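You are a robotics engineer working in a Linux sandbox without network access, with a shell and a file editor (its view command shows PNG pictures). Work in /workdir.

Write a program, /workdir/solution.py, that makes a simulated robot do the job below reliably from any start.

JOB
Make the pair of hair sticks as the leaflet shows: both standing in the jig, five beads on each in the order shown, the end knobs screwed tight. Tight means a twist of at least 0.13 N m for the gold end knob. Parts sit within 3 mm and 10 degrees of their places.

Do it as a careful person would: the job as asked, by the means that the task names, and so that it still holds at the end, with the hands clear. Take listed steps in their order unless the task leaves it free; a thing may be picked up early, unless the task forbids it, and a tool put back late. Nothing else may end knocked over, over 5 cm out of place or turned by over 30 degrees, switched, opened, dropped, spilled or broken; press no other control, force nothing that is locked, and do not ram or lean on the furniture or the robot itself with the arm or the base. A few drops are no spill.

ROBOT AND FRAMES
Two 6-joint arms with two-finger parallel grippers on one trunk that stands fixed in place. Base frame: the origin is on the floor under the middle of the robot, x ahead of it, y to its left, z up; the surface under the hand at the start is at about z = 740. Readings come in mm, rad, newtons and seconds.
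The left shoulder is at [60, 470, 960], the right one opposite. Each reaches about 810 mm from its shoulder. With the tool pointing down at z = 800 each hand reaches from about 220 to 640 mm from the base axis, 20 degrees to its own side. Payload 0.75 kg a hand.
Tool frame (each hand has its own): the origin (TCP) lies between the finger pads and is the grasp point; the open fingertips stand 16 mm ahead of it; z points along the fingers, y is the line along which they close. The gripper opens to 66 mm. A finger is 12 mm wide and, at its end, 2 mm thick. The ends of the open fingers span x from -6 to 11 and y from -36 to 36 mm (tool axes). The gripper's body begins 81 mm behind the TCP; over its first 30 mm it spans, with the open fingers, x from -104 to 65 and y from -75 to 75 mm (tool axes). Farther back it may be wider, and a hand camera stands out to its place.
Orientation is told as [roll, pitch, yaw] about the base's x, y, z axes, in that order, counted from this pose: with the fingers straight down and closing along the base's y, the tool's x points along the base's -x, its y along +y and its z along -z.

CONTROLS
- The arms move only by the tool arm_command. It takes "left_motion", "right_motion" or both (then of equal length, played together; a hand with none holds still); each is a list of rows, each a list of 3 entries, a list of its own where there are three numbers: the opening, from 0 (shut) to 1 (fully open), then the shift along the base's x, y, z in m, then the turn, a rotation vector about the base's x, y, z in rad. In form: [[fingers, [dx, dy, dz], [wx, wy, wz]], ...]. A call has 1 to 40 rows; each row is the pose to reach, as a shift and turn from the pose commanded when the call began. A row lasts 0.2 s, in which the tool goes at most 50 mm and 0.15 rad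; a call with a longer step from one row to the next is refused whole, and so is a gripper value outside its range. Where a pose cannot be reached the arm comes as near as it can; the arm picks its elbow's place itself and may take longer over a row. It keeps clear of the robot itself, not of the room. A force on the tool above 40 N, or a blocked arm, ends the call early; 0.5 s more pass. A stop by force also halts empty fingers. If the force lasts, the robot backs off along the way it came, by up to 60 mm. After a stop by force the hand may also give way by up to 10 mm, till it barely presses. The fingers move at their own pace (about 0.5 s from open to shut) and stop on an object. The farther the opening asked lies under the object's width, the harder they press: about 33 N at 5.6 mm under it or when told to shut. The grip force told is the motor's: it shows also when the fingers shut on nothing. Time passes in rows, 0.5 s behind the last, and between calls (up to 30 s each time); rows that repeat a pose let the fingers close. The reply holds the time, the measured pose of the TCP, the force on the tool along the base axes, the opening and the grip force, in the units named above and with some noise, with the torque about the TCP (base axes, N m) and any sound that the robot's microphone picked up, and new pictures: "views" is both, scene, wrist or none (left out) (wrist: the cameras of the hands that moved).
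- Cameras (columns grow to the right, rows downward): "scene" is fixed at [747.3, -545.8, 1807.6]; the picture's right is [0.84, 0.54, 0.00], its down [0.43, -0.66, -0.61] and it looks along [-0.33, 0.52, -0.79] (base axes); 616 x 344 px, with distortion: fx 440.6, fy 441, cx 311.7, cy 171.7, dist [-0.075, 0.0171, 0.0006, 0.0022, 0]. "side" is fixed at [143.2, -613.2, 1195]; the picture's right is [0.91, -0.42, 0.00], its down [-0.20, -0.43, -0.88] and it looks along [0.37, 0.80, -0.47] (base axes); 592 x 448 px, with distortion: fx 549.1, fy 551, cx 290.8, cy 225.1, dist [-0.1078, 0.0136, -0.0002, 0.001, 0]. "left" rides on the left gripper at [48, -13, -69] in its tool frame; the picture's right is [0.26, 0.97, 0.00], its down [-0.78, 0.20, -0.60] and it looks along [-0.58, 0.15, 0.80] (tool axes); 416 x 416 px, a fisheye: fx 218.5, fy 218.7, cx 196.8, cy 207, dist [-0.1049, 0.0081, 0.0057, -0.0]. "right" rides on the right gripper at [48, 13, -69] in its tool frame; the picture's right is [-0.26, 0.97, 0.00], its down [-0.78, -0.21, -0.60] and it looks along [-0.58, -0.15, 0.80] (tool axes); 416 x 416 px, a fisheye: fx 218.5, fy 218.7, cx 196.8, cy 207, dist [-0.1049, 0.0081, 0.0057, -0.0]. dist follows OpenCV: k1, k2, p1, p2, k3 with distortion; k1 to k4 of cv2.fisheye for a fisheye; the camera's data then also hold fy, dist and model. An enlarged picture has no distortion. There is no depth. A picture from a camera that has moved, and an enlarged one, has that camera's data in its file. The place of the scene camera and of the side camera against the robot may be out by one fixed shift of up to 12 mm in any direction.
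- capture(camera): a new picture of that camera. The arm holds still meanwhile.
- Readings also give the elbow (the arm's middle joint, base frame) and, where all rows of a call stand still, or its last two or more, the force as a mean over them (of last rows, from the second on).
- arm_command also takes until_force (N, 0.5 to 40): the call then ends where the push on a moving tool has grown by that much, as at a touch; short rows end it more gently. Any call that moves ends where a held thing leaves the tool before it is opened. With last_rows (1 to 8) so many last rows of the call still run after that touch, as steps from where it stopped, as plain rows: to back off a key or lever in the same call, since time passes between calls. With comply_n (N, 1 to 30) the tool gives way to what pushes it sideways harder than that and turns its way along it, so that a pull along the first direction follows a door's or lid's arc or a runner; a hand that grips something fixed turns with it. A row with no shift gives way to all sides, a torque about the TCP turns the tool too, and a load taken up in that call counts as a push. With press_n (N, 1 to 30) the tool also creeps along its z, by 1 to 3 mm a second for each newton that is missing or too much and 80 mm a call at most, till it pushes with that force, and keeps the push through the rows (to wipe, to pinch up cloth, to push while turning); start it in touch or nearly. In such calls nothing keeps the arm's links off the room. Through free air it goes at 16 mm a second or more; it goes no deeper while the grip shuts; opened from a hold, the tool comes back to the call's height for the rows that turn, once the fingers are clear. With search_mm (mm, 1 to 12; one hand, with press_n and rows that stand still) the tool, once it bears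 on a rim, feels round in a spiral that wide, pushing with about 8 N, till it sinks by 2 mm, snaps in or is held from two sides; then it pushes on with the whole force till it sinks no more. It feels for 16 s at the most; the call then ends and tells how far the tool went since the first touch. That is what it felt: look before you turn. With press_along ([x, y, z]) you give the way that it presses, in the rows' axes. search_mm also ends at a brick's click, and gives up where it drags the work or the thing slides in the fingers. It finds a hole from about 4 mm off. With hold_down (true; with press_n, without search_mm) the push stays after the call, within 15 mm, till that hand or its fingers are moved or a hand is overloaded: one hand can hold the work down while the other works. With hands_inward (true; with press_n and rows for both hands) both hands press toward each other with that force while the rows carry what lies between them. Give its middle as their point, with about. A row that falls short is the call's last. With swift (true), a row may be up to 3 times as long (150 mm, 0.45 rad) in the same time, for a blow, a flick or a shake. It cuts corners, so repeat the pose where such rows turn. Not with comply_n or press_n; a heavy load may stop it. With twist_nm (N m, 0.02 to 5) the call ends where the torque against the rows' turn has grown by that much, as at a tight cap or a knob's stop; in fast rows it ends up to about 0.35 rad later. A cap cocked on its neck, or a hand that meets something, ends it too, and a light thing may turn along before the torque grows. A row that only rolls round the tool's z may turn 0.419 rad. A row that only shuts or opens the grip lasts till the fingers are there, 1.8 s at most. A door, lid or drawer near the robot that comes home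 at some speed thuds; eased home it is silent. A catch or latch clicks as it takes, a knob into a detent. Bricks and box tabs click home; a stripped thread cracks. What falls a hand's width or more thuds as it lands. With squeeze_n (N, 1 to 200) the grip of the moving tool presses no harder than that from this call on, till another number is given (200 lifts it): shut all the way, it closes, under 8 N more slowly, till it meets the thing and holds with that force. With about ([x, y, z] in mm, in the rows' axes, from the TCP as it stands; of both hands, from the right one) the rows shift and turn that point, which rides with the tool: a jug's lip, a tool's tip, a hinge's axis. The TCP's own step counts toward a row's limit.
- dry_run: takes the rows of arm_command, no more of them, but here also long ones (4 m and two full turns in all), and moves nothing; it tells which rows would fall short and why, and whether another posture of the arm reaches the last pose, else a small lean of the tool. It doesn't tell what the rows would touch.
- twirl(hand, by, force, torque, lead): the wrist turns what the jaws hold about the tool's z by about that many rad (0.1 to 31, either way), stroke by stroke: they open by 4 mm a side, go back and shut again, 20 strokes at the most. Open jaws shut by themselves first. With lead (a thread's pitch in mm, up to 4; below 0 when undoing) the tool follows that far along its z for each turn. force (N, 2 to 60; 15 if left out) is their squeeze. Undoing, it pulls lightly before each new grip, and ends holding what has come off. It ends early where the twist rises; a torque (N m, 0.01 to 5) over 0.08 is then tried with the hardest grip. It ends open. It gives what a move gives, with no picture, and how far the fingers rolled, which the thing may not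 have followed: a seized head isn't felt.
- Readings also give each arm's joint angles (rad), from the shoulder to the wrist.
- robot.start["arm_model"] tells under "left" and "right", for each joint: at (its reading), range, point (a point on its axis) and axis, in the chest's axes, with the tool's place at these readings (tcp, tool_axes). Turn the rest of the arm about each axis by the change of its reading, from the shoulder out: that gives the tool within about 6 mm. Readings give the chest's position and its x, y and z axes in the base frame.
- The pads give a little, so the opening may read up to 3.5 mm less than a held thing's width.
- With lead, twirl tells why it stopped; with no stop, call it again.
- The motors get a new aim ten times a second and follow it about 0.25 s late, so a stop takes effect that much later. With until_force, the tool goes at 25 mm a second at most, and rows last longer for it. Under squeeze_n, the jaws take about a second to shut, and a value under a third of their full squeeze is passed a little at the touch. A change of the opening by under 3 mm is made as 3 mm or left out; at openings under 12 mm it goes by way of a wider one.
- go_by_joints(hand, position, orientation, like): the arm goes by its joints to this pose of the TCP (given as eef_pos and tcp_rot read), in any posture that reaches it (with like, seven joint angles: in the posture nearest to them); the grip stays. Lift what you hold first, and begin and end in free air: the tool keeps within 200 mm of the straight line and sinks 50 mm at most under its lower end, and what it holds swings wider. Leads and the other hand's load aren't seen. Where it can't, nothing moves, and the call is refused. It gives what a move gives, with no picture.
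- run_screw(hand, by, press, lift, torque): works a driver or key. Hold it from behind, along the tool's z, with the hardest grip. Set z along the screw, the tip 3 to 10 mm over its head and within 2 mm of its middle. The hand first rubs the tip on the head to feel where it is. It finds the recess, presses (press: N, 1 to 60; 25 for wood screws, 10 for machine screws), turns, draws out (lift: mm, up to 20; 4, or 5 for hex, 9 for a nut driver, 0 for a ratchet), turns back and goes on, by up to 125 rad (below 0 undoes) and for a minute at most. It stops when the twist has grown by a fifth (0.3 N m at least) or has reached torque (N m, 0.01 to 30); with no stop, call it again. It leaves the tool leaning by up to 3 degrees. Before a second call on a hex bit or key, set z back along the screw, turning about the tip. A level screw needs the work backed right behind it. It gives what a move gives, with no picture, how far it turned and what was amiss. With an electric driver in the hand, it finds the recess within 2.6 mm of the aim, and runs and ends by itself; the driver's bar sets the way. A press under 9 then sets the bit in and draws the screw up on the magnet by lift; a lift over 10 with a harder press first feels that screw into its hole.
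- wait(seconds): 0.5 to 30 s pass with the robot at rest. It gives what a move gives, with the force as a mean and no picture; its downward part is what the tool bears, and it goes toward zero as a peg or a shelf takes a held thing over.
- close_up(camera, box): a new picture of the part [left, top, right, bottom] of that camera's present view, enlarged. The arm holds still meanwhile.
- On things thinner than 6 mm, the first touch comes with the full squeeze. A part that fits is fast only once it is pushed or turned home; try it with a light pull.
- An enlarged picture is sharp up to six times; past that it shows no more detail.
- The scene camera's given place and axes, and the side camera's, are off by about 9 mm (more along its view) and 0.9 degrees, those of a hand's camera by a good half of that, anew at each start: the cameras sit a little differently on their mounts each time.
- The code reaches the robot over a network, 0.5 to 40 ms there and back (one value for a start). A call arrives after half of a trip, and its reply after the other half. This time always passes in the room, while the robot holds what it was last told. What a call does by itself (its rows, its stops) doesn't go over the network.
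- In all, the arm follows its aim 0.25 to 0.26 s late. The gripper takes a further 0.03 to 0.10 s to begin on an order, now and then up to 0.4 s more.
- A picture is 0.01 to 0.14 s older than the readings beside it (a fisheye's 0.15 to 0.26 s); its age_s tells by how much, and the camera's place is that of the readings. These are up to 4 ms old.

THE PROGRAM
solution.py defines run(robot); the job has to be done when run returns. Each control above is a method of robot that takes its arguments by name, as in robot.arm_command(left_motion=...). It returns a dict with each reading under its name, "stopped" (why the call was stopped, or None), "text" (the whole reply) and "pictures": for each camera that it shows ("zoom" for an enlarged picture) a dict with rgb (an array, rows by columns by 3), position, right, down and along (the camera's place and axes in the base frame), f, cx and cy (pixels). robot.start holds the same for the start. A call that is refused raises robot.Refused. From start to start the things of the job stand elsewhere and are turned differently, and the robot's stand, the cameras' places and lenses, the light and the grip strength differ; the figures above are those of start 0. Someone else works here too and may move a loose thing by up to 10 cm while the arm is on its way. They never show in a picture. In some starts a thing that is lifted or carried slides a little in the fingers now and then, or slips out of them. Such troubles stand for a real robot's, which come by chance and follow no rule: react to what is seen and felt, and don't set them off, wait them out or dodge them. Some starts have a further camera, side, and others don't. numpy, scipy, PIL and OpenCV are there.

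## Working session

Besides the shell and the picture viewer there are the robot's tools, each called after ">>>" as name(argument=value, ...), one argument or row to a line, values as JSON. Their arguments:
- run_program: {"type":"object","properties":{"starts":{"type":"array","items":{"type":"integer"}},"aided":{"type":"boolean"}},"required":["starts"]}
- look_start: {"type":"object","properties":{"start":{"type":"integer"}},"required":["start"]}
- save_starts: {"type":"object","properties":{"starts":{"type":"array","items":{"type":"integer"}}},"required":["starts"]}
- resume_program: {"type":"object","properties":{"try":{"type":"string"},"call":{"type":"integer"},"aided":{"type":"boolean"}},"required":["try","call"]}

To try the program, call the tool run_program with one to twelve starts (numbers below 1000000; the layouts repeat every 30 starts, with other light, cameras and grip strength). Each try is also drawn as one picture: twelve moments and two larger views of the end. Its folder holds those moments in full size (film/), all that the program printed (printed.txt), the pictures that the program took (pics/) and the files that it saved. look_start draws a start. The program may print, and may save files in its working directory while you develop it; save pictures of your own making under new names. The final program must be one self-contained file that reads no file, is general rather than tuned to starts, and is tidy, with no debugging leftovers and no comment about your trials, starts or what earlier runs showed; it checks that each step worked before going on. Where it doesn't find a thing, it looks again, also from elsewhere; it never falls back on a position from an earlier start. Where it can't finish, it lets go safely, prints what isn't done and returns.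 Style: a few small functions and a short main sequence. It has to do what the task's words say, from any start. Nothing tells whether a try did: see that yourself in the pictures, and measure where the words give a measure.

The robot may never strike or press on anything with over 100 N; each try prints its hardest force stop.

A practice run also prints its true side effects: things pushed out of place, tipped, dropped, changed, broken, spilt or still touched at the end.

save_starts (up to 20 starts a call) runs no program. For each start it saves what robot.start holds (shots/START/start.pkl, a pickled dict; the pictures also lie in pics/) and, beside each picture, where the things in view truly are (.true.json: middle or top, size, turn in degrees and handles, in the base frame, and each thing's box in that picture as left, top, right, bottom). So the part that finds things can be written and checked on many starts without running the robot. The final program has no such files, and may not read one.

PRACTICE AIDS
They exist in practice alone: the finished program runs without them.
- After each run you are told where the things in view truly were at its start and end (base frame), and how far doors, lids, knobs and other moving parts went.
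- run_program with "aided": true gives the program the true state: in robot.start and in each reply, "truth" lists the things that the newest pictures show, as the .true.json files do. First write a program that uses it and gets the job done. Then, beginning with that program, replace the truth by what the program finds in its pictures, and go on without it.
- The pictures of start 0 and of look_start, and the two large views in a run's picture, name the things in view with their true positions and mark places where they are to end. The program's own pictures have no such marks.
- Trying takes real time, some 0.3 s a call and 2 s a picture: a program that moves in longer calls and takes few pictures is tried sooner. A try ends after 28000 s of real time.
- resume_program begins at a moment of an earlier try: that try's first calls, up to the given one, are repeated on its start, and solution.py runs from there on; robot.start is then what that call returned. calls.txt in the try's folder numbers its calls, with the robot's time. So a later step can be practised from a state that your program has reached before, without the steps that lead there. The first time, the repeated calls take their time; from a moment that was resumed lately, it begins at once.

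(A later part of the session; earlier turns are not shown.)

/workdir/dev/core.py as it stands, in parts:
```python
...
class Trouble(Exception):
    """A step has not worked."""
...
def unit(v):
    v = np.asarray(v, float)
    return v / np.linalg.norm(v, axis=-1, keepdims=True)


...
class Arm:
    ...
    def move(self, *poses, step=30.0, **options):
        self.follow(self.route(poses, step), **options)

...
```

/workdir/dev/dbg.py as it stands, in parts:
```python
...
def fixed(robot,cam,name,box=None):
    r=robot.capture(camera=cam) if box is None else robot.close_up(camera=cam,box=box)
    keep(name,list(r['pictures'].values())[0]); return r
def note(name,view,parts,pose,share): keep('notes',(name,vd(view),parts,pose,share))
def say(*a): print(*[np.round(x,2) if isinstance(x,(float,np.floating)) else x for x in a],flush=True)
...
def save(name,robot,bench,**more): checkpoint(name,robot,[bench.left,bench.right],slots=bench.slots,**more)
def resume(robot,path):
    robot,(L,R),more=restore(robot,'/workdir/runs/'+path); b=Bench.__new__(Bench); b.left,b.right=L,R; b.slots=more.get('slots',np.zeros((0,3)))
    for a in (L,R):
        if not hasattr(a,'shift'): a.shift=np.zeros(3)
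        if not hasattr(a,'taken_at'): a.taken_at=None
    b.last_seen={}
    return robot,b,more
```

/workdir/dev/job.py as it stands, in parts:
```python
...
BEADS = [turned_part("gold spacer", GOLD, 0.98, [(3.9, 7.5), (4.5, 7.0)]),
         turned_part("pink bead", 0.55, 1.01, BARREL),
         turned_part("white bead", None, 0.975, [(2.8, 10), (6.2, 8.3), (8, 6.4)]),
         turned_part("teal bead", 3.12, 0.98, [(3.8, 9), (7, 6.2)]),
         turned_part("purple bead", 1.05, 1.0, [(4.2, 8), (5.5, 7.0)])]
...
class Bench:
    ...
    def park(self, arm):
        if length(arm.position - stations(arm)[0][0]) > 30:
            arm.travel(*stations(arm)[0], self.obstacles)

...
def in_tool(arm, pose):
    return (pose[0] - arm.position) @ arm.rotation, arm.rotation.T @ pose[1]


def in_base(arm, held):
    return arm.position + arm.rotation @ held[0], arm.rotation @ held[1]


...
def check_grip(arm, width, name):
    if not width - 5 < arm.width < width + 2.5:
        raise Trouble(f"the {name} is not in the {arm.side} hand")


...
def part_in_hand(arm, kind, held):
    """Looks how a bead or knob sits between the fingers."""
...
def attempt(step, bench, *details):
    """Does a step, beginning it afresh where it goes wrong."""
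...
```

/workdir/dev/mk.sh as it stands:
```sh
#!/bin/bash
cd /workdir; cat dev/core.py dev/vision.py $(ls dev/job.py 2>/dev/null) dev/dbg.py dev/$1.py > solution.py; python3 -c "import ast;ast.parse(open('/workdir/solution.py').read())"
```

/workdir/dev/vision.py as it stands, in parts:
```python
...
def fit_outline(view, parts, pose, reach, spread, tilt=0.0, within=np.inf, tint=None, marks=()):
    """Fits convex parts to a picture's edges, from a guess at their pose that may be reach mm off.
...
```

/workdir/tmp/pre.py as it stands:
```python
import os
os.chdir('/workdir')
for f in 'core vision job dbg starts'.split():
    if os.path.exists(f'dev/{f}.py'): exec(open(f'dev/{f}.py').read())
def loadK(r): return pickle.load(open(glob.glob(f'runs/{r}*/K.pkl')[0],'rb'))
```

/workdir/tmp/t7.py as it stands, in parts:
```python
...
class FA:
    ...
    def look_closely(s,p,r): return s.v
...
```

```bash
cd /workdir && sed -n 1,420p dev/job.py
```

```text
# ---------------------------------------------------------------- the things

Kind = namedtuple("Kind", "name hue height width waist body hole")


def turned_part(name, hue, scale, profile, drilled=True):
    """A bead or knob, from its (height over its middle, radius) pairs; its outline is smaller by the scale."""
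    profile = np.array(profile + [(-height, radius) for height, radius in profile] * drilled, float)
    top, radius = profile.max(axis=0)
    waist = profile[profile[:, 1] == radius, 0].mean()
    return Kind(name, hue, 2 * top, 2 * radius, waist, [lathe(scale * profile)],
                [lathe([(scale * top - 0.4, 2.5)])] * drilled)


GOLD, WOOD = -1.3, -1.05
BARREL = [(0, 9), (4.2, 8.7), (6.4, 7.3), (7, 6.3)]
BEADS = [turned_part("gold spacer", GOLD, 0.98, [(3.9, 7.5), (4.5, 7.0)]),
         turned_part("pink bead", 0.55, 1.01, BARREL),
         turned_part("white bead", None, 0.975, [(2.8, 10), (6.2, 8.3), (8, 6.4)]),
         turned_part("teal bead", 3.12, 0.98, [(3.8, 9), (7, 6.2)]),
         turned_part("purple bead", 1.05, 1.0, [(4.2, 8), (5.5, 7.0)])]
KNOB = turned_part("end knob", GOLD, 0.97, [(-9, 7.6), (-8.5, 8.1), (0.4, 8.1), (3.4, 6.6), (6, 5), (7.7, 3.6),
                                            (8.7, 1.9), (9, 0.5)], drilled=False)
LOOKALIKES = [[BEADS[0], KNOB, turned_part("orange bead", -0.95, 1.01, BARREL)], [BEADS[1], BEADS[4]]]

POINT, COLLAR_TOP, PIN_TIP = -120.6, 2.5, 73.4      # along a stick, from the middle of its collar
STICK = [slab([(-2.5, 4.2, 10.5), (-93, 4.2, 10.5), (POINT + 0.8, 2.5, 3.4), (POINT, 1.5, 2.4)]),
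         lathe([(-2.5, 6.1), (-1.5, 7.1), (COLLAR_TOP, 7.1)]), lathe([(COLLAR_TOP, 1.8), (65.6, 1.8)], 16),
         lathe([(65.6, 2), (70.6, 2), (PIN_TIP - 0.3, 0.8)], 16)]
SLOT = [slab([(0, 5.9, 11.8)])]
JIG_TOP, SLOT_PITCH = TABLE + 79, 80.0
SEATED = 45.1               # from a slot to the collar of a stick that stands in it
UPRIGHT = np.eye(3)
HOVER = 45.0                # over a grip
LEANS = 0.3, 0.45, 0.15, 0.6, 0.75


def along(pose, height):
    return pose[0] + height * pose[1][:, 2]


def lying(heading):
    """Axes with z level along the heading and x upright."""
    return np.column_stack([-Z, np.cross(level(heading), -Z), level(heading)])


def tilt_of(pose):
    return float(np.arccos(np.clip(pose[1][2, 2], -1, 1)))


class Bench:
    """The two arms and the jig between them."""

    def __init__(self, robot):
        self.left, self.right = Arm(robot, "left"), Arm(robot, "right")
        self.slots = np.zeros((0, 3))
        self.last_seen = {}         # where each kind of thing was, while it is on its way

    @property
    def jig(self):
        return self.slots.mean(axis=0)

    @property
    def obstacles(self):
        """Balls (x, y, z, radius) that take in the jig and whatever may stand in it."""
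        sticks = [(*slot[:2], z, 10) for slot in self.slots for z in np.arange(JIG_TOP, JIG_TOP + 125, 12)]
        block = [(slot[0] + x, slot[1] + y, z, 12) for slot in self.slots for x in (-10, 10)
                 for y in np.linspace(-10, 34, 4) * np.sign(self.jig[1] - slot[1]) for z in np.arange(JIG_TOP - 10, TABLE, -15)]
        return np.reshape(sticks + block, (-1, 4))

    def use(self, arm):
        """Clears the way for one arm by parking the other."""
        self.park(self.right if arm is self.left else self.left)
        return arm

    def park(self, arm):
        if length(arm.position - stations(arm)[0][0]) > 30:
            arm.travel(*stations(arm)[0], self.obstacles)

    def arms_for(self, place):
        """Both arms, the nearer first."""
        return sorted((self.left, self.right), key=lambda arm: length(place - arm.shoulder))


# ---------------------------------------------------------------- finding things

def look_at(bench, arm, place, aside=0.0):
    """A picture with the place well clear of the fingers, from above all that stands on the table."""
    arm.opening = FULL_OPENING
    for lean in np.arange(0.0, 1.0, 0.1):
        rotation = attitude(arm.heading_to(place), lean)
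        ray = turn(rotation[:, 0] * aside) @ rotation @ (-0.15, 0, 1)
        position = place + ray * (TABLE + 310 - place[2]) / ray[2] - rotation @ arm.mount[0]
        joints = arm.posture(position, rotation)
        if joints is not None and arm.clearance(joints, FULL_OPENING, bench.obstacles) > 15:
            bench.use(arm).travel(position, rotation, bench.obstacles)
            return arm.look()
    raise Trouble(f"the {arm.side} arm cannot look at {np.round(place)}")


def search(bench, first):
    """Arms and their pictures: of the likeliest place, and then of the rest of the table."""
    grid = [np.array([x, y, TABLE]) for x in (300, 480) for y in range(-400, 401, 160)]
    for place in [np.r_[first[:2], TABLE], *sorted(grid, key=lambda place: length(place - first))]:
        arm = bench.arms_for(place)[0]
        try:
            yield arm, look_at(bench, arm, place)
        except Trouble:
            continue


def slot_pairs(view):
    """Pairs of dark marks on wood that lie as the jig's slots do, the right one first."""
    marks = [place for place, colour, ground in spots(view, JIG_TOP, 4.0, 0.25)
             if colour[0] < ground[0] and has_hue(ground, WOOD, 0.5)]
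    return [np.array([a, b]) for a, b in itertools.permutations(marks, 2) if length(b - a - SLOT_PITCH * Y) < 9]


def sight_slot(arm, slot, reach):
    """Finds a slot in an enlarged picture; returns the view and the pixel."""
    view = arm.look_closely(slot, reach + 9)
    (place, _), share = fit_outline(view, SLOT, (slot, UPRIGHT), reach, np.array([reach, reach, 3.0]))
    note('slot', view, SLOT, (place, UPRIGHT), share)
    if share < 0.6:
        raise Trouble("a slot of the jig is not where it should be")
    return view, view.project(place)


def measure_slots(bench, arm, guesses):
    """Both slots, as one arm reckons them from two sides."""
    sights = []
    for aside in (-0.22, 0.22):
        look_at(bench, arm, guesses.mean(axis=0), aside)
        sights.append([sight_slot(arm, guess, 22.0) for guess in guesses])
    slots = np.array([triangulate(pair) for pair in zip(*sights)])
    if length(slots[1] - slots[0] - SLOT_PITCH * Y) > 8 or abs(slots[0, 2] - JIG_TOP) > 25:
        raise Trouble("these are not the slots of the jig")
    return slots


def find_jig(bench):
    """Finds the slots, and makes both arms agree on where they are."""
    for _, view in search(bench, np.array([450.0, 120.0, TABLE])):
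        for guesses in slot_pairs(view)[:3]:
            try:
                slots = measure_slots(bench, bench.left, guesses)
                rise = (JIG_TOP - slots[:, 2].mean()) * Z
                bench.left.displace(rise)
                bench.slots = slots + rise
                bench.right.displace(np.mean(bench.slots - measure_slots(bench, bench.right, bench.slots), axis=0))
                return
            except Trouble:
                bench.slots = np.zeros((0, 3))
    raise Trouble("the jig is not to be seen")


def stick_sightings(view):
    """Poses of what looks like a lying stick, a dark shaft with a bright pin, the likeliest first."""
    height, headings = TABLE + 24, np.arange(90) * np.pi / 45
    plan = plan_of(view, height)
    dark, silver = -plan[..., 0] / 0.3, (plan[..., 2] + 0.6 * plan[..., 0]) / 0.2

    def ridge(layer, heading, start, end):
        proud = np.clip(layer - np.maximum(*(shifted(layer, s * level(heading + np.pi / 2)) for s in (-9, 9))), 0, 1)
        return np.mean([shifted(proud, step * level(heading)) for step in np.linspace(start, end, 12)], axis=0)

    scores = np.array([ridge(dark, h, -112, -4) * (ridge(silver, h, 4, 70) - ridge(dark, h, 4, 70)) for h in headings])
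    return [(MAP[at] + height * Z, lying(headings[scores[:, at[0], at[1]].argmax()]))
            for at in peaks(scores.max(axis=0), 0.25)]


def sight_stick(arm, pose, height, reach=6.0):
    """Finds one place on a stick in an enlarged picture; returns the view and the pixel."""
    view = arm.look_closely(along(pose, height), reach + 8)
    (place, _), share = fit_outline(view, [part - height * Z for part in STICK], (along(pose, height), pose[1]),
                                    reach, reach, within=9.0)
    note('stick', view, STICK, (place - height * pose[1][:, 2], pose[1]), share)
    if share < 0.4:
        raise Trouble("the stick is not where it should be")
    return view, view.project(place)


def measure_stick(arm, pose, reach=6.0):
    """A stick's pose from the directions in which its point, its collar and the tip of its pin are seen."""
    heights = POINT, 0.0, PIN_TIP
    sights = [sight_stick(arm, pose, height, reach) for height in heights]

    def placed(values):
        return pose[0] + values[:3], turn(values[3:]) @ pose[1]

    def misfit(values):
        return np.hstack([np.cross(along(placed(values), height) - view.origin, view.rays(pixel))
                          for height, (view, pixel) in zip(heights, sights)] + [values[:3] / 50, values[3:] / 100])

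    return placed(least_squares(misfit, np.zeros(6)).x)


def find_stick(bench):
    for arm, view in search(bench, bench.jig + 220 * Y):
        for guess in stick_sightings(view)[:3]:
            try:
                return measure_stick(arm, guess, 12.0)
            except Trouble:
                continue
    raise Trouble("no loose stick is to be seen")


def fit_part(view, kind, pose, reach, spread, tilt=0.0):
    """The pose of a bead or knob in a picture, and how well its outline and colour fit."""
    pose, share = fit_outline(view, kind.body, pose, reach, spread, tilt, tint=tint_of(kind.hue), marks=kind.hole)
    colour = colour_at(view, pose[0], kind.width / 2)
    share -= spill(view, [pose[0] + kind.body[0] @ pose[1].T], colour)
    return pose, share * has_hue(colour, kind.hue, 0.3)


def fit_loose(view, kind, place, reach, axes):
    """The best fit of a bead or knob that rests on the ground, of those that begin with these axes."""
    fits = []
    for ground, guess in axes:
        middle = view.at_height(view.project(place), ground - (kind.body[0] @ guess[2]).min())
        tilt = np.array([guess[2, 2], guess[2, 2], 1]) * length(guess[2, :2]) / 2
        pose, share = fit_part(view, kind, (middle, guess), reach, np.array([reach, reach, 4.0]), tilt)
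        lowest = pose[0][2] + (kind.body[0] @ pose[1][2]).min()
        fits.append((pose, share - max(0.0, abs(lowest - TABLE - 3) - 8) / 20))
    return max(fits, key=lambda fit: fit[1])


def identify(arm, kind, place):
    """The pose of a bead or knob near a place, if nothing else explains a close picture better."""
    view = arm.look_closely(place, 24)
    kinds = next((group for group in LOOKALIKES if any(other is kind for other in group)), [kind])
    fits = [fit_loose(view, other, place, 10.0, [(TABLE + rise, UPRIGHT) for rise in (1, 7)]) for other in kinds]
    if 0.2 < max(share for _, share in fits) < 0.82:
        fallen = [(TABLE + 3, turn(level(heading) * tilt)) for tilt in (0.5, np.pi / 2) for heading in np.arange(8) * np.pi / 4]
        place = max(fits, key=lambda fit: fit[1])[0][0]
        others = [fit_loose(view, other, place, 4.0, fallen) for other in kinds]
        fits = [new if new[1] > old[1] + 0.07 and tilt_of(new[0]) > 0.25 else old for old, new in zip(fits, others)]
    (pose, share), best = max(zip(fits, kinds), key=lambda pair: pair[0][1])
    note(best.name, view, best.body, pose, share)
    say('seen', best.name, pose[0], round(tilt_of(pose), 2), np.array([s for _, s in fits]))
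    if best is not kind or share < 0.65:
        raise Trouble(f"the {kind.name} is not where it was thought to be")
    return pose


def loose_parts(bench, view):
    """(place, colour) of whatever is as small as a bead and lies in front of the leaflet."""
    return [(place, colour) for place, colour, ground in spots(view, TABLE + 11, 8.5)
            if place[0] < bench.jig[0] + 150 and (has_hue(ground, WOOD, 0.5) or has_hue(ground, None, 0.4))
            and ground[0] > 4.2 and (length(colour[1:]) > length(ground[1:]) + 0.1 or colour[0] > ground[0] + 0.1)]


def inspect(bench, arm, kind, pose, rotation, obstacles):
    """Hovers over a bead or knob, ready to grip; returns its pose as seen from there."""
    bench.use(arm).opening = kind.width + 14
    bench.last_seen[kind.name] = pose[0]
    arm.travel(grasp_of(kind, pose, rotation)[0] + HOVER * Z, rotation, obstacles)
    return identify(arm, kind, pose[0])


def likely_places(arm, view, kind, parts):
    """Where enlarged pictures show something like a bead or knob of this kind, the likeliest first."""
    fits = []
    for place, colour in parts:
        if has_hue(colour, kind.hue, 0.4) and length(place - view.origin) < 430:
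            close = arm.look_closely(place, 20)
            fits.append(fit_loose(close, kind, place, 6.0, [(TABLE + 4, UPRIGHT)]))
            note('far ' + kind.name, close, kind.body, *fits[-1])
    return [pose[0] for pose, share in sorted(fits, key=lambda fit: -fit[1]) if share > 0.3]


def find_part(bench, kind, near):
    """The pose of a loose bead or knob, and the obstacles round it."""
    wrong = []
    for looker, view in search(bench, near):
        parts = loose_parts(bench, view)
        for place in likely_places(looker, view, kind, parts):
            obstacles = np.vstack([bench.obstacles] + [(*other, 9) for other, _ in parts if length(other - place) > 14])
            try:
                if all(length(place - other) > 12 for other in wrong):
                    arm, rotation = plan_hover(bench, kind, place, obstacles)
                    return inspect(bench, arm, kind, (place, UPRIGHT), rotation, obstacles), obstacles
            except Trouble as trouble:
                say(trouble)
                wrong.append(place)
    raise Trouble(f"no loose {kind.name} is to be seen")


# ---------------------------------------------------------------- handling

def in_tool(arm, pose):
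    return (pose[0] - arm.position) @ arm.rotation, arm.rotation.T @ pose[1]


def in_base(arm, held):
    return arm.position + arm.rotation @ held[0], arm.rotation @ held[1]


def carrying(held, place, rotation):
    """The tool's pose that puts a held thing's middle at a place."""
    return place - rotation @ held[0], rotation


def shift_by(arm, shift, step=8.0):
    arm.move((arm.position + shift, arm.rotation), step=step, learn=0.0)


def check_grip(arm, width, name):
    if not width - 5 < arm.width < width + 2.5:
        raise Trouble(f"the {name} is not in the {arm.side} hand")


def pinch(arm, width, name):
    """Shuts the fingers on a thing and lifts it a little."""
    arm.grip(0)
    arm.taken_at = arm.pose
    check_grip(arm, width, name)
    shift_by(arm, 35 * Z)


def set_down(arm, position, rotation):
    """Lowers the hand till what it holds bears on the ground, lets go and rises."""
    arm.approach(position + 5 * Z, rotation, within=2.0)
    arm.move((position - 5 * Z, rotation), step=2.5, learn=0.0)
    say('put', arm.position - position, arm.force)
    arm.move((np.r_[position[:2], arm.position[2]], rotation), learn=0.0)
    let_go(arm)
    shift_by(arm, HOVER * Z)


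def let_go(arm):
    arm.grip(arm.width + 15)
    arm.taken_at = None


def ease_in(arm, position, rotation, depth):
    """Lowers a held thing from just over an opening; where it meets the rim, tries again a little aside."""
    ahead = unit(np.cross(rotation[:, 1], Z))
    for forward, sideways in ((0, 0), (1, 0), (-1, 0), (2, 0), (-2, 0), (0, 1), (0, -1), (3, 0), (-3, 0)):
        over = position + 1.3 * (forward * ahead + sideways * rotation[:, 1])
        arm.approach(over + 4 * Z, rotation)
        arm.move((over - depth * Z, rotation), step=3.0, learn=0.0)
        say('ease', forward, sideways, arm.position - over + depth * Z, arm.force, arm.width)
        if arm.position[2] < over[2] - depth + 4.5:
            return over
    shift_by(arm, (depth + 15) * Z)
    raise Trouble("it does not go in")


# ---------------------------------------------------------------- sticks

def stick_in_hand(arm, held):
    check_grip(arm, 10.5, "stick")
    return in_tool(arm, measure_stick(arm, in_base(arm, held)))


def take_stick(bench):
    """Takes a lying stick by the edges of its shaft; returns its pose in the tool."""
    pose, arm = find_stick(bench), bench.use(bench.left)

    def grasp(rise):
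        place = along(pose, -28)
        return np.r_[place[:2], max(place[2] + 2, TABLE + 19) + rise], attitude(heading_of(pose[1][:, 2]), -0.45)

    arm.opening = 30.0
    arm.travel(*grasp(60), bench.obstacles)
    arm.move(grasp(28))
    pose = measure_stick(arm, pose, 10.0)
    arm.approach(*grasp(0))
    held = in_tool(arm, pose)
    pinch(arm, 10.5, "stick")
    return stick_in_hand(arm, held)


def gauge_slot(bench, slot):
    """A slot as the left arm reckons it in the posture in which it inserts a stick."""
    arm, sights = bench.use(bench.left), []
    arm.opening = FULL_OPENING
    for sideways in (30, -30):
        arm.travel(slot + (-45, sideways, 75), attitude(0, 1.12), bench.obstacles)
        sights.append(sight_slot(arm, slot, 7.0))
    return triangulate(sights)


def insert_stick(bench, slot):
    arm, slot = bench.left, gauge_slot(bench, slot)
    say('slot', slot)
    held = take_stick(bench)

    def point_at(rise):
        return carrying(held, slot + (rise - POINT) * Z, held[1].T)

    shift_by(arm, 130 * Z, step=20.0)
    arm.travel(point_at(40)[0] - 70 * X, point_at(40)[1], bench.obstacles)
    for rise in (30, 10):
        arm.move(point_at(rise))
        held = stick_in_hand(arm, held)
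    view, pixel = sight_slot(arm, slot, 5.0)
    slot = view.at_height(pixel, slot[2])
    say('slot', slot, 'held', held[0], held[1][:, 2])
    position, rotation = point_at(0)
    over = ease_in(arm, position, rotation, 10.0)
    arm.move((over - 68 * Z, rotation), step=4.0, learn=0.0)
    say('down', arm.position - over, arm.force)
    let_go(arm)
    shift_by(arm, -40 * X)
    view, pixel = sight_stick(arm, (slot + SEATED * Z, UPRIGHT), 0.0, 10.0)
    collar = triangulate([(view, pixel)] * 1) if 0 else None
    shift_by(arm, -50 * X, step=20.0)


# ---------------------------------------------------------------- beads

def lean_of(rotation):
    return float(np.arcsin(-rotation[2, 0]))


def grasp_of(kind, pose, rotation):
```

```bash
cd /workdir && sed -n '421,$p' dev/job.py; cat dev/e15.py dev/e17.py
```

```text
    """The tool's pose that grips a bead or knob by its waist, with the fingertips just off the ground."""
    lean, across = lean_of(rotation), 4 * np.sin(lean_of(rotation))
    rise = kind.waist * pose[1][2, 2] - (kind.body[0] @ pose[1][2]).min()
    ahead = FINGERTIP - (rise - 1.8 - 6 * abs(np.sin(lean)) + across * np.sin(lean)) / np.cos(lean)
    return along(pose, kind.waist) - rotation @ (across, 0, ahead), rotation


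def best_attitude(arm, poses, opening, obstacles):
    """Of some poses of the tool, the first that leaves the most room; None if none is reached with room enough."""
    best, most = None, 2.0
    for position, rotation in poses:
        postures = [arm.posture(position + rise * Z, rotation) for rise in (0, HOVER)]
        if all(joints is not None for joints in postures):
            room = min(10.0, *(arm.clearance(joints, opening, obstacles) for joints in postures))
            if room > most + 1:
                best, most = rotation, room
            if most >= 9:
                break
    return best


def attitudes(arm, place, leans):
    return [attitude(arm.heading_to(place) + swing * side, lean)
            for swing in np.arange(0, 2.8, 0.3) for lean in leans for side in (1, -1)]


def plan_grasp(arm, kind, pose, rotations, obstacles):
    return best_attitude(arm, [grasp_of(kind, pose, rotation) for rotation in rotations], kind.width + 14, obstacles)


def plan_hover(bench, kind, place, obstacles):
    for arm in bench.arms_for(place):
        rotation = plan_grasp(arm, kind, (place + 8 * Z, UPRIGHT), attitudes(arm, place, LEANS), obstacles)
        if rotation is not None:
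            return arm, rotation
    raise Trouble(f"there is no room over the {kind.name}")


def part_in_hand(arm, kind, held):
    """Looks how a bead or knob sits between the fingers."""
    check_grip(arm, kind.width, kind.name)
    pose = in_base(arm, held)
    view = arm.look_closely(pose[0], 18)
    pose, share = fit_part(view, kind, pose, 4.0, 1.5, 0.05)
    note('held', view, kind.body, pose, share)
    if share < 0.4:
        raise Trouble(f"the {kind.name} has shifted in the {arm.side} hand")
    say('held', held[0], in_tool(arm, pose)[0], pose[1][:, 2], round(share, 2), arm.width)
    return in_tool(arm, pose)


def take_part(bench, arm, kind, pose, rotation, obstacles):
    """Grips a bead or knob and lifts it; returns its pose in the tool."""
    pose = inspect(bench, arm, kind, pose, rotation, obstacles)
    arm.move((grasp_of(kind, pose, rotation)[0] + 14 * Z, rotation), step=8.0)
    view = arm.look_closely(pose[0], 18)
    pose, share = fit_part(view, kind, pose, 4.0, 3.0)
    note('near', view, kind.body, pose, share)
    say('near', pose[0], round(share, 2))
    if share < 0.5:
        raise Trouble(f"the {kind.name} is no longer where it was")
    arm.approach(*grasp_of(kind, pose, rotation), within=0.9)
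    held = in_tool(arm, pose)
    say('at', arm.position - grasp_of(kind, pose, rotation)[0], held[0])
    pinch(arm, kind.width, kind.name)
    return part_in_hand(arm, kind, (held[0] * (1, 0, 1), held[1]))


def bare_places(bench):
    """Places in front of the jig where the table is bare, the handiest first."""
    handiest = np.r_[bench.jig[:2], TABLE] - (120, 20, 0)
    plan = plan_of(look_at(bench, bench.left, handiest), TABLE)
    wood = np.median(plan[np.linalg.norm(MAP[..., :2] - handiest[:2], axis=-1) < 60], axis=0)
    other = np.float32(np.linalg.norm((mean_around(plan, 4.0) - wood) * (0.4, 1, 1), axis=-1) > 0.13)
    places = MAP[::8, ::8][mean_around(other, 40.0)[::8, ::8] < 0.002] + TABLE * Z
    return sorted(places[places[:, 0] < bench.jig[0] - 80], key=lambda place: length(place - handiest))[:80]


def moves(arm, kind, pose):
    """Ways to move a bead or knob: the attitudes to take it in, and the turn that rights it as far as can be."""
    if tilt_of(pose) < 0.15:
        yield from ((attitudes(arm, pose[0], [lean]), UPRIGHT) for lean in LEANS)
        return
    tops = [pose[1][:, 2] * way for way in (1, -1) if way > 0 or kind.hole]
    for residue in (0.0, 0.3):
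        for top, way, lean in itertools.product(tops, (-1, 1), (0.3, 0.0, 0.5, -0.3, 0.75, -0.6)):
            swing = way * max(0.0, np.arccos(top[2]) - residue)
            if -0.62 < lean + swing < 0.76:
                rotation = attitude(heading_of(way * top), lean)
                yield [rotation], turn(-rotation[:, 1] * swing)
    yield [attitude(heading_of(way * tops[0]), lean) for lean in (0.0, 0.3, -0.3) for way in (1, -1)], UPRIGHT


def plan_move(bench, kind, pose, obstacles, places, leans):
    """An arm, its attitude for taking a bead or knob, and where and how it sets it down for the left hand."""
    for arm in bench.arms_for(pose[0]):
        for rotations, righting in moves(arm, kind, pose):
            taking = plan_grasp(arm, kind, pose, rotations, obstacles)
            for place in places if taking is not None else ():
                goal = place + kind.height / 2 * Z, UPRIGHT
                settings = attitudes(arm, place, [lean_of(righting @ taking)])
                if abs((righting @ pose[1])[2, 2]) < 0.5:
                    settings.sort(key=lambda setting: (setting @ taking.T @ pose[1][:, 2]) @ (place - arm.shoulder))
                setting = plan_grasp(arm, kind, goal, settings, obstacles)
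                if setting is not None and plan_grasp(
                        bench.left, kind, goal, attitudes(bench.left, place, leans), obstacles) is not None:
                    return arm, taking, setting, place
    raise Trouble(f"there is no room to move the {kind.name}")


def bring(bench, kind, pose, obstacles, places, leans):
    """Stands a bead or knob where the left hand can take it at one of these leans; returns its pose there."""
    arm, taking, setting, place = plan_move(bench, kind, pose, obstacles, places, leans)
    held = take_part(bench, arm, kind, pose, taking, obstacles)
    middle = place - (kind.body[0] @ (setting @ held[1])[2]).min() * Z
    arm.travel(*carrying(held, middle + HOVER * Z, setting), obstacles)
    check_grip(arm, kind.width, kind.name)
    set_down(arm, *carrying(held, middle, setting))
    return identify(arm, kind, middle)


def fetch(bench, kind, near, leans):
    """Gets a bead or knob upright into the left hand, at one of these leans; returns its pose in the tool."""
    places = bare_places(bench)
    pose, obstacles = find_part(bench, kind, near)
    for _ in range(4):
        rotation = plan_grasp(bench.left, kind, pose, attitudes(bench.left, pose[0], leans), obstacles)
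        if rotation is not None and tilt_of(pose) < 0.15:
            return take_part(bench, bench.left, kind, pose, rotation, obstacles)
        pose = bring(bench, kind, pose, obstacles, places, leans)
    raise Trouble(f"the {kind.name} will not stand where the left hand can take it")


def leans_over(arm, place):
    """The leans at which the hand has some play high over a place."""
    return [lean for lean in (0.3, 0.45, 0.6)
            if arm.reaches(place + 65 * Z, attitude(arm.heading_to(place), lean), 14.0)]


def line_up(bench, kind, held, slot):
    """Brings a held bead or knob over a pin; returns the tool's pose with its underside on the pin's tip."""
    arm, stick, sights = bench.left, (slot + SEATED * Z, UPRIGHT), []
    tip = along(stick, PIN_TIP)
    rotation = turn(Z * wrapped(arm.heading_to(tip) - heading_of(arm.rotation[:, 1]) + np.pi / 2)) @ arm.rotation
    for sideways in (22, -22, 0):
        position = carrying(held, tip + (kind.height / 2 + 22) * Z, rotation)[0] + sideways * rotation[:, 1]
        arm.move((position, rotation), step=10.0) if sights else arm.travel(position + 12 * Z, rotation, bench.obstacles)
        sights.append(sight_stick(arm, stick, PIN_TIP, 8.0))
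    tip = triangulate(sights)
    say('tip', tip, tip - along(stick, PIN_TIP), [round(length(np.cross(tip - v.origin, v.rays(p))), 2) for v, p in sights])
    held = part_in_hand(arm, kind, held)
    rotation = aligning(rotation @ held[1][:, 2], Z) @ rotation
    return carrying(held, tip + kind.height / 2 * Z, rotation), tip


def thread_bead(bench, slot, index):
    arm, kind = bench.left, BEADS[index]
    held = fetch(bench, kind, bench.last_seen.get(kind.name, bench.jig - (40, 240, 0)), leans_over(arm, slot + (SEATED + PIN_TIP) * Z))
    (position, rotation), tip = line_up(bench, kind, held, slot)
    over = ease_in(arm, position, rotation, 11.0)
    drop = PIN_TIP - COLLAR_TOP - sum(bead.height for bead in BEADS[:index])
    arm.move((over - min(drop - 2, 45) * Z, rotation), step=5.0, learn=0.0)
    say('down', arm.position - over, arm.force, arm.width)
    let_go(arm)
    arm.move((over + 25 * Z, rotation), step=8.0, learn=0.0)
    place = tip - (drop - kind.height / 2) * Z
    view = arm.look_closely(place, 22)
    pose, share = fit_part(view, kind, (place, UPRIGHT), 6.0, np.array([1.0, 1.0, 4.0]), 0.0)
    note('on', view, kind.body, pose, share)
    say('on pin', pose[0] - place, round(share, 2))
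    del bench.last_seen[kind.name]


def recover(bench):
    """Puts back whatever a hand still holds, and opens both hands."""
    for arm in (bench.left, bench.right):
        if arm.clearance(arm.joints + arm.offsets, arm.width, bench.obstacles) < 0:
            shift_by(arm, 50 * Z)
        if arm.taken_at is not None and arm.width > 4:
            arm.travel(arm.taken_at[0] + HOVER * Z, arm.taken_at[1], bench.obstacles)
            set_down(arm, *arm.taken_at)
        elif arm.taken_at is not None:
            let_go(arm)


def attempt(step, bench, *details):
    """Does a step, beginning it afresh where it goes wrong."""
    for tries_left in range(5, -1, -1):
        try:
            return step(bench, *details)
        except Trouble as trouble:
            print(trouble)
            recover(bench)
            if not tries_left:
                raise
def main(robot):
    robot,b,more=resume(robot,'023_start0/ck_sticks.pkl')
    for i in range(5):
        for slot in b.slots:
            say('===',BEADS[i].name,robot.t); attempt(thread_bead,b,slot,i)
        save(f'b{i}',robot,b)
    b.park(b.left); save('beads',robot,b); fixed(robot,'side','side')
def main(robot):
    robot,b,more=resume(robot,'023_start0/ck_sticks.pkl')
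    T=[(BEADS[0],(394,-151,747)),(BEADS[1],(373,-193,750)),(BEADS[2],(419,-216,749)),(BEADS[3],(350,-130,749)),(BEADS[4],(329,-171,748)),(BEADS[3],(415,-111,749)),(BEADS[4],(460,-133,748)),(KNOB,(536,311,755)),(KNOB,(535,266,755))]
    for kind,p in T:
        A=b.left if kind is KNOB else b.right; b.use(A); A.opening=60
        pose=(np.array(p,float),UPRIGHT); R=attitude(A.heading_to(pose[0]),0.3); g=grasp_of(kind,pose,R)[0]
        A.travel(g+45*Z,R,b.obstacles); V=[]
        for s in (-40,40,0):
            A.move((g+28*Z+s*R[:,1]+(s!=0)*15*unit(np.cross(R[:,1],Z))*0,R),step=10); V.append(vd(A.look_closely(pose[0],22)))
        keep('cal',(kind.name,p,V))
        shift_by(A,30*Z,20)
```

```bash
cd /workdir; cat dev/starts.py; cat tmp/t7.py; cat dev/e16.py; nproc; free -g
```

```text
import json,glob
def things(s):
    th={}
    for f in glob.glob(f'/workdir/shots/{s}/pics/*.true.json'):
        for t in json.load(open(f))['things']: th[(t['name'],tuple(t['centre']))]=t
    return list(th.values())
def load(s): return pickle.load(open(f'/workdir/shots/{s}/start.pkl','rb'))
exec(open('/workdir/tmp/pre.py').read())
class FA:
    def __init__(s,v): s.v=v
    def look_closely(s,p,r): return s.v
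def tr(v,k,z):
    g=v.at_height(np.array(v.rgb.shape[1::-1])/2,z); t=time.time()
    try: p=identify(FA(v),k,g); pass
    except Trouble: print('  no')
for s in (0,4,13):
    KK=pickle.load(open(f'runs/015_start{s}/K.pkl','rb'))
    for t,w,z in KK['bead']:
        k=([k for k in BEADS if k.name.split()[0] in t['name']]+[BEADS[0]])[0]
        if 1: tr(dv(z),k,751)
    for t,w,z in KK['knob']: tr(dv(z),KNOB,t[2])
N=loadK('025')['notes']
for i in (42,47): tr(dv(N[i][1]),KNOB,757)
def main(robot):
    robot,b,more=resume(robot,'023_start0/ck_sticks.pkl')
    L,A=b.left,b.right; R=attitude(1.4,0.95); L.opening=30
    A.travel(np.array([310,-150,1040.])-R@A.mount[0],R,b.obstacles)
    for h,lean in ((0,0),(-1.57,0),(1.57,0),(1.57,-0.7)):
        L.travel(np.array([310,170,960.]),attitude(h,lean),b.obstacles)
        keep('hand',(L.pose,vd(A.look_closely(L.position-90*L.rotation[:,2],150))))
2
               total        used        free      shared  buff/cache   available
Mem:               3           0           3           0           0           3
Swap:              0           0           0
```

View /workdir/start0/pics/000_side.png

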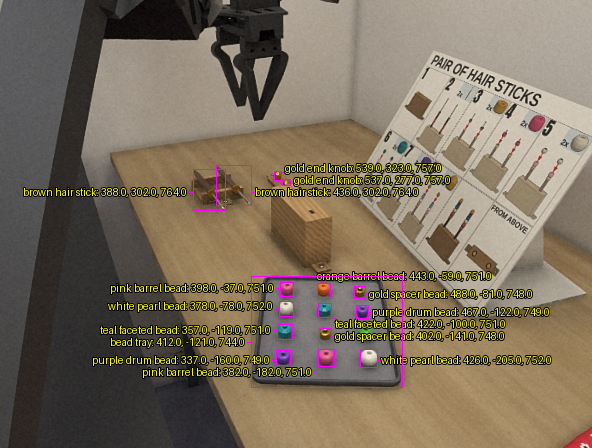

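```bash
cd /workdir && python3 - <<'EOF'
s=open('dev/job.py').read()
old=s[s.index('def part_in_hand'):s.index('def take_part')]
new='''def part_in_hand(arm, kind, held):
    """Looks how a bead or knob sits between the fingers; a picture tells only half of how far off it is."""
    check_grip(arm, kind.width, kind.name)
    guess = in_base(arm, held)
    view = arm.look_closely(guess[0], 18)
    (place, axes), share = fit_outline(view, kind.body, guess, 4.0, 1.5, 0.05, marks=kind.hole)
    note('held', view, kind.body, (place, axes), share)
    if share < 0.55:
        raise Trouble(f"the {kind.name} has shifted in the {arm.side} hand")
    ray = unit(place - view.origin)
    place = place + 0.5 * ray * ((guess[0] - place) @ ray)
    say('held', held[0], in_tool(arm, (place, axes))[0], axes[:, 2], round(share, 2), arm.width)
    return in_tool(arm, (place, axes))


'''
s=s.replace(old,new)
s=s.replace('''    return part_in_hand(arm, kind, (held[0] * (1, 0, 1), held[1]))
''','''    held = held[0] * (1, 0, 1), held[1]
    part_in_hand(arm, kind, held)
    return held
''')
s=s.replace("arm.move((position - 5 * Z, rotation), step=2.5, learn=0.0)","arm.move((position - 3.5 * Z, rotation), step=2.5, learn=0.0)")
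open('dev/job.py','w').write(s)
EOF
cat > dev/e18.py <<'EOF'
def main(robot):
    robot,b,more=resume(robot,'027_start0/ck_b1.pkl')
    for i in range(2,5):
        for slot in b.slots:
            say('===',BEADS[i].name,robot.t); attempt(thread_bead,b,slot,i)
        save(f'b{i}',robot,b)
    b.park(b.left); save('beads',robot,b); fixed(robot,'side','side')
EOF
dev/mk.sh e18; python3 tmp/t7.py 2>&1 | tail -60
```

```text
seen gold spacer [ 412.26 -148.24  751.17] 0.0 [0.88 0.59 0.  ]
seen pink bead [409.46 -43.16 754.04] 0.0 [ 0.95 -0.19]
seen white bead [ 433.84 -213.69  754.09] 0.0 [0.91]
seen teal bead [ 432.53 -108.07  754.66] 0.0 [0.85]
seen purple bead [ 345.9  -166.46  751.62] 0.0 [0.   0.95]
seen orange bead [455.31 -65.91 754.56] 0.0 [-0.  -0.   0.9]
  no
seen end knob [540.08 310.84 757.49] 0.0 [0.52 0.98 0.  ]
seen end knob [536.81 265.04 757.72] 0.0 [0.49 0.97 0.  ]
seen gold spacer [ 408.18 -152.64  751.01] 0.0 [0.82 0.59 0.  ]
seen pink bead [336.35 -76.66 752.78] 0.0 [ 0.93 -0.06]
seen white bead [ 466.72 -185.53  754.9 ] 0.0 [0.84]
seen teal bead [ 396.17 -108.9   753.07] 0.0 [0.84]
seen purple bead [ 370.79 -210.31  751.23] 0.0 [0.   0.93]
seen orange bead [385.49 -63.79 751.98] 0.0 [0.26 0.43 0.86]
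  no
seen end knob [552.23 375.59 757.47] 0.0 [0.48 0.98 0.48]
seen end knob [552.63 327.02 757.69] 0.0 [0.4  0.97 0.7 ]
seen gold spacer [ 407.53 -224.03  750.58] 0.0 [0.86 0.58 0.  ]
seen pink bead [ 344.51 -140.18  753.35] 0.0 [ 0.91 -0.1 ]
seen white bead [ 462.32 -263.39  753.82] 0.0 [0.95]
seen teal bead [ 400.86 -179.    752.94] 0.0 [0.86]
seen purple bead [ 363.93 -276.85  750.78] 0.0 [0.   0.94]
seen orange bead [ 394.97 -132.75  753.13] 0.0 [-0.    0.    0.92]
  no
seen end knob [451.86 379.24 754.89] 0.49 [0.56 0.72 0.  ]
seen end knob [500.99 277.79 758.52] 0.0 [0.48 0.98 0.  ]
seen end knob [544.81 255.99 757.07] 0.0 [0.36 0.89 0.53]
seen end knob [545.61 255.79 757.  ] 0.0 [0.34 0.89 0.49]
```

>>> resume_program(
  try="027_start0",
  call=359,
)

```text
start 0: the program crashed; ended at 1311 s after 321 calls; force stops 0; side effects: none; picture: runs/029_start0/film.png
truly, at the start (base frame, mm): brown hair stick middle [388.0, 302.0, 764.0], turned 0.0 degrees; gold spacer bead middle [402.0, -141.0, 748.0], turned -116.0 degrees; pink barrel bead middle [398.0, -37.0, 751.0], turned -116.0 degrees; white pearl bead middle [426.0, -205.0, 752.0], turned -116.0 degrees; teal faceted bead middle [422.0, -100.0, 751.0], turned -116.0 degrees; purple drum bead middle [337.0, -160.0, 749.0], turned -116.0 degrees; brown hair stick middle [436.0, 302.0, 764.0], turned 0.0 degrees; gold spacer bead middle [488.0, -81.0, 748.0], turned -116.0 degrees; pink barrel bead middle [382.0, -182.0, 751.0], turned -116.0 degrees; white pearl bead middle [378.0, -78.0, 752.0], turned -116.0 degrees; teal faceted bead middle [357.0, -119.0, 751.0], turned -116.0 degrees; purple drum bead middle [467.0, -122.0, 749.0], turned -116.0 degrees; gold end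 knob middle [539.0, 323.0, 757.0], turned -91.0 degrees; gold end knob middle [537.0, 277.0, 757.0], turned -90.0 degrees; orange barrel bead middle [443.0, -59.0, 751.0], turned -116.0 degrees; bead tray middle [412.0, -121.0, 744.0], turned -116.0 degrees
truly, at the end (base frame, mm): brown hair stick middle [472.0, 40.0, 841.0], turned 90.0 degrees; gold spacer bead middle [471.0, 39.0, 871.0], turned -104.0 degrees; pink barrel bead middle [471.0, 40.0, 883.0], turned -105.0 degrees; white pearl bead middle [471.0, 120.0, 898.0], turned -76.0 degrees; teal faceted bead middle [472.0, 120.0, 913.0], turned 3.0 degrees; purple drum bead middle [337.0, -160.0, 749.0], turned -116.0 degrees; brown hair stick middle [472.0, 120.0, 841.0], turned 90.0 degrees; gold spacer bead middle [472.0, 120.0, 871.0], turned -116.0 degrees; pink barrel bead middle [471.0, 120.0, 883.0], turned -49.0 degrees; white pearl bead middle [472.0, 40.0, 898.0], turned -103.0 degrees; teal faceted bead middle [472.0, 40.0, 913.0], turned -99.0 degrees; purple drum bead middle [351.0, 58.0, 745.0], turned -95.0 degrees; gold end knob middle [539.0, 323.0, 757.0], turned -91.0 degrees; gold end knob middle [537.0, 277.0, 757.0], turned -90.0 degrees; green faceted bead middle [447.0, -163.0, 751.0], turned -116.0 degrees; bead tray middle [412.0, -121.0, 744.0], turned -116.0 degrees
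rple bead [ 459.41 -134.49  748.14] 0.0 [-0.13  0.94]
seen purple bead [ 459.35 -134.47  748.14] 0.0 [-0.13  0.95]
near [ 459.89 -134.23  748.02] 0.99
at [-0.63 -0.16 -1.01] [ 0.26 -0.31 12.83]
held [ 0.26 -0.   12.83] [ 0.26  0.62 13.41] [-0.03 -0.    1.  ] 0.91 14.7
put [ 1.21  0.12 -0.56] [-3.2 -5.4 -0.3]
seen purple bead [346.84  47.91 744.49] 0.0 [0.   0.93]
seen pink bead [339.64  46.01 748.07] 0.0 [-0. -0.]
the purple bead is not where it was thought to be
seen pink bead [342.63  45.98 748.07] 0.0 [-0. -0.]
the purple bead is not where it was thought to be
seen purple bead [ 328.27 -170.07  747.8 ] 0.0 [-0.15  0.93]
seen pink bead [ 325.02 -167.3   746.91] 0.0 [-0. -0.]
the purple bead is not where it was thought to be
seen purple bead [ 328.18 -169.93  747.84] 0.0 [-0.14  0.93]
seen pink bead [ 328.   -168.77  748.13] 0.0 [-0. -0.]
the purple bead is not where it was thought to be
seen purple bead [ 328.19 -170.01  747.76] 0.0 [-0.14  0.91]
seen pink bead [ 327.51 -166.22  747.8 ] 0.0 [-0. -0.]
the purple bead is not where it was thought to be
seen purple bead [ 328.21 -169.95  747.62] 0.0 [-0.15  0.92]
seen pink bead [ 324.6  -164.5   746.75] 0.0 [-0. -0.]
the purple bead is not where it was thought to be
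Traceback (most recent call last):
  File "solution.py", line 1298, in run
    try: main(robot)
         ~~~~^^^^^^^
  File "solution.py", line 1328, in main
    say('===',BEADS[i].name,robot.t); attempt(thread_bead,b,slot,i)
                                      ~~~~~~~^^^^^^^^^^^^^^^^^^^^^^
  File "solution.py", line 1248, in attempt
    return step(bench, *details)
  File "solution.py", line 1216, in thread_bead
    held = fetch(bench, kind, bench.last_seen.get(kind.name, bench.jig - (40, 240, 0)), leans_over(arm, slot + (SEATED + PIN_TIP) * Z))
  File "solution.py", line 1187, in fetch
    return take_part(bench, bench.left, kind, pose, rotation, obstacles)
  File "solution.py", line 1110, in take_part
    pose = inspect(bench, arm, kind, pose, rotation, obstacles)
  File "solution.py", line 894, in inspect
    return identify(arm, kind, pose[0])
  File "solution.py", line 878, in identify
    raise Trouble(f"the {kind.name} is not where it was thought to be")
<run_path>.Trouble: the purple bead is not where it was thought to be
```

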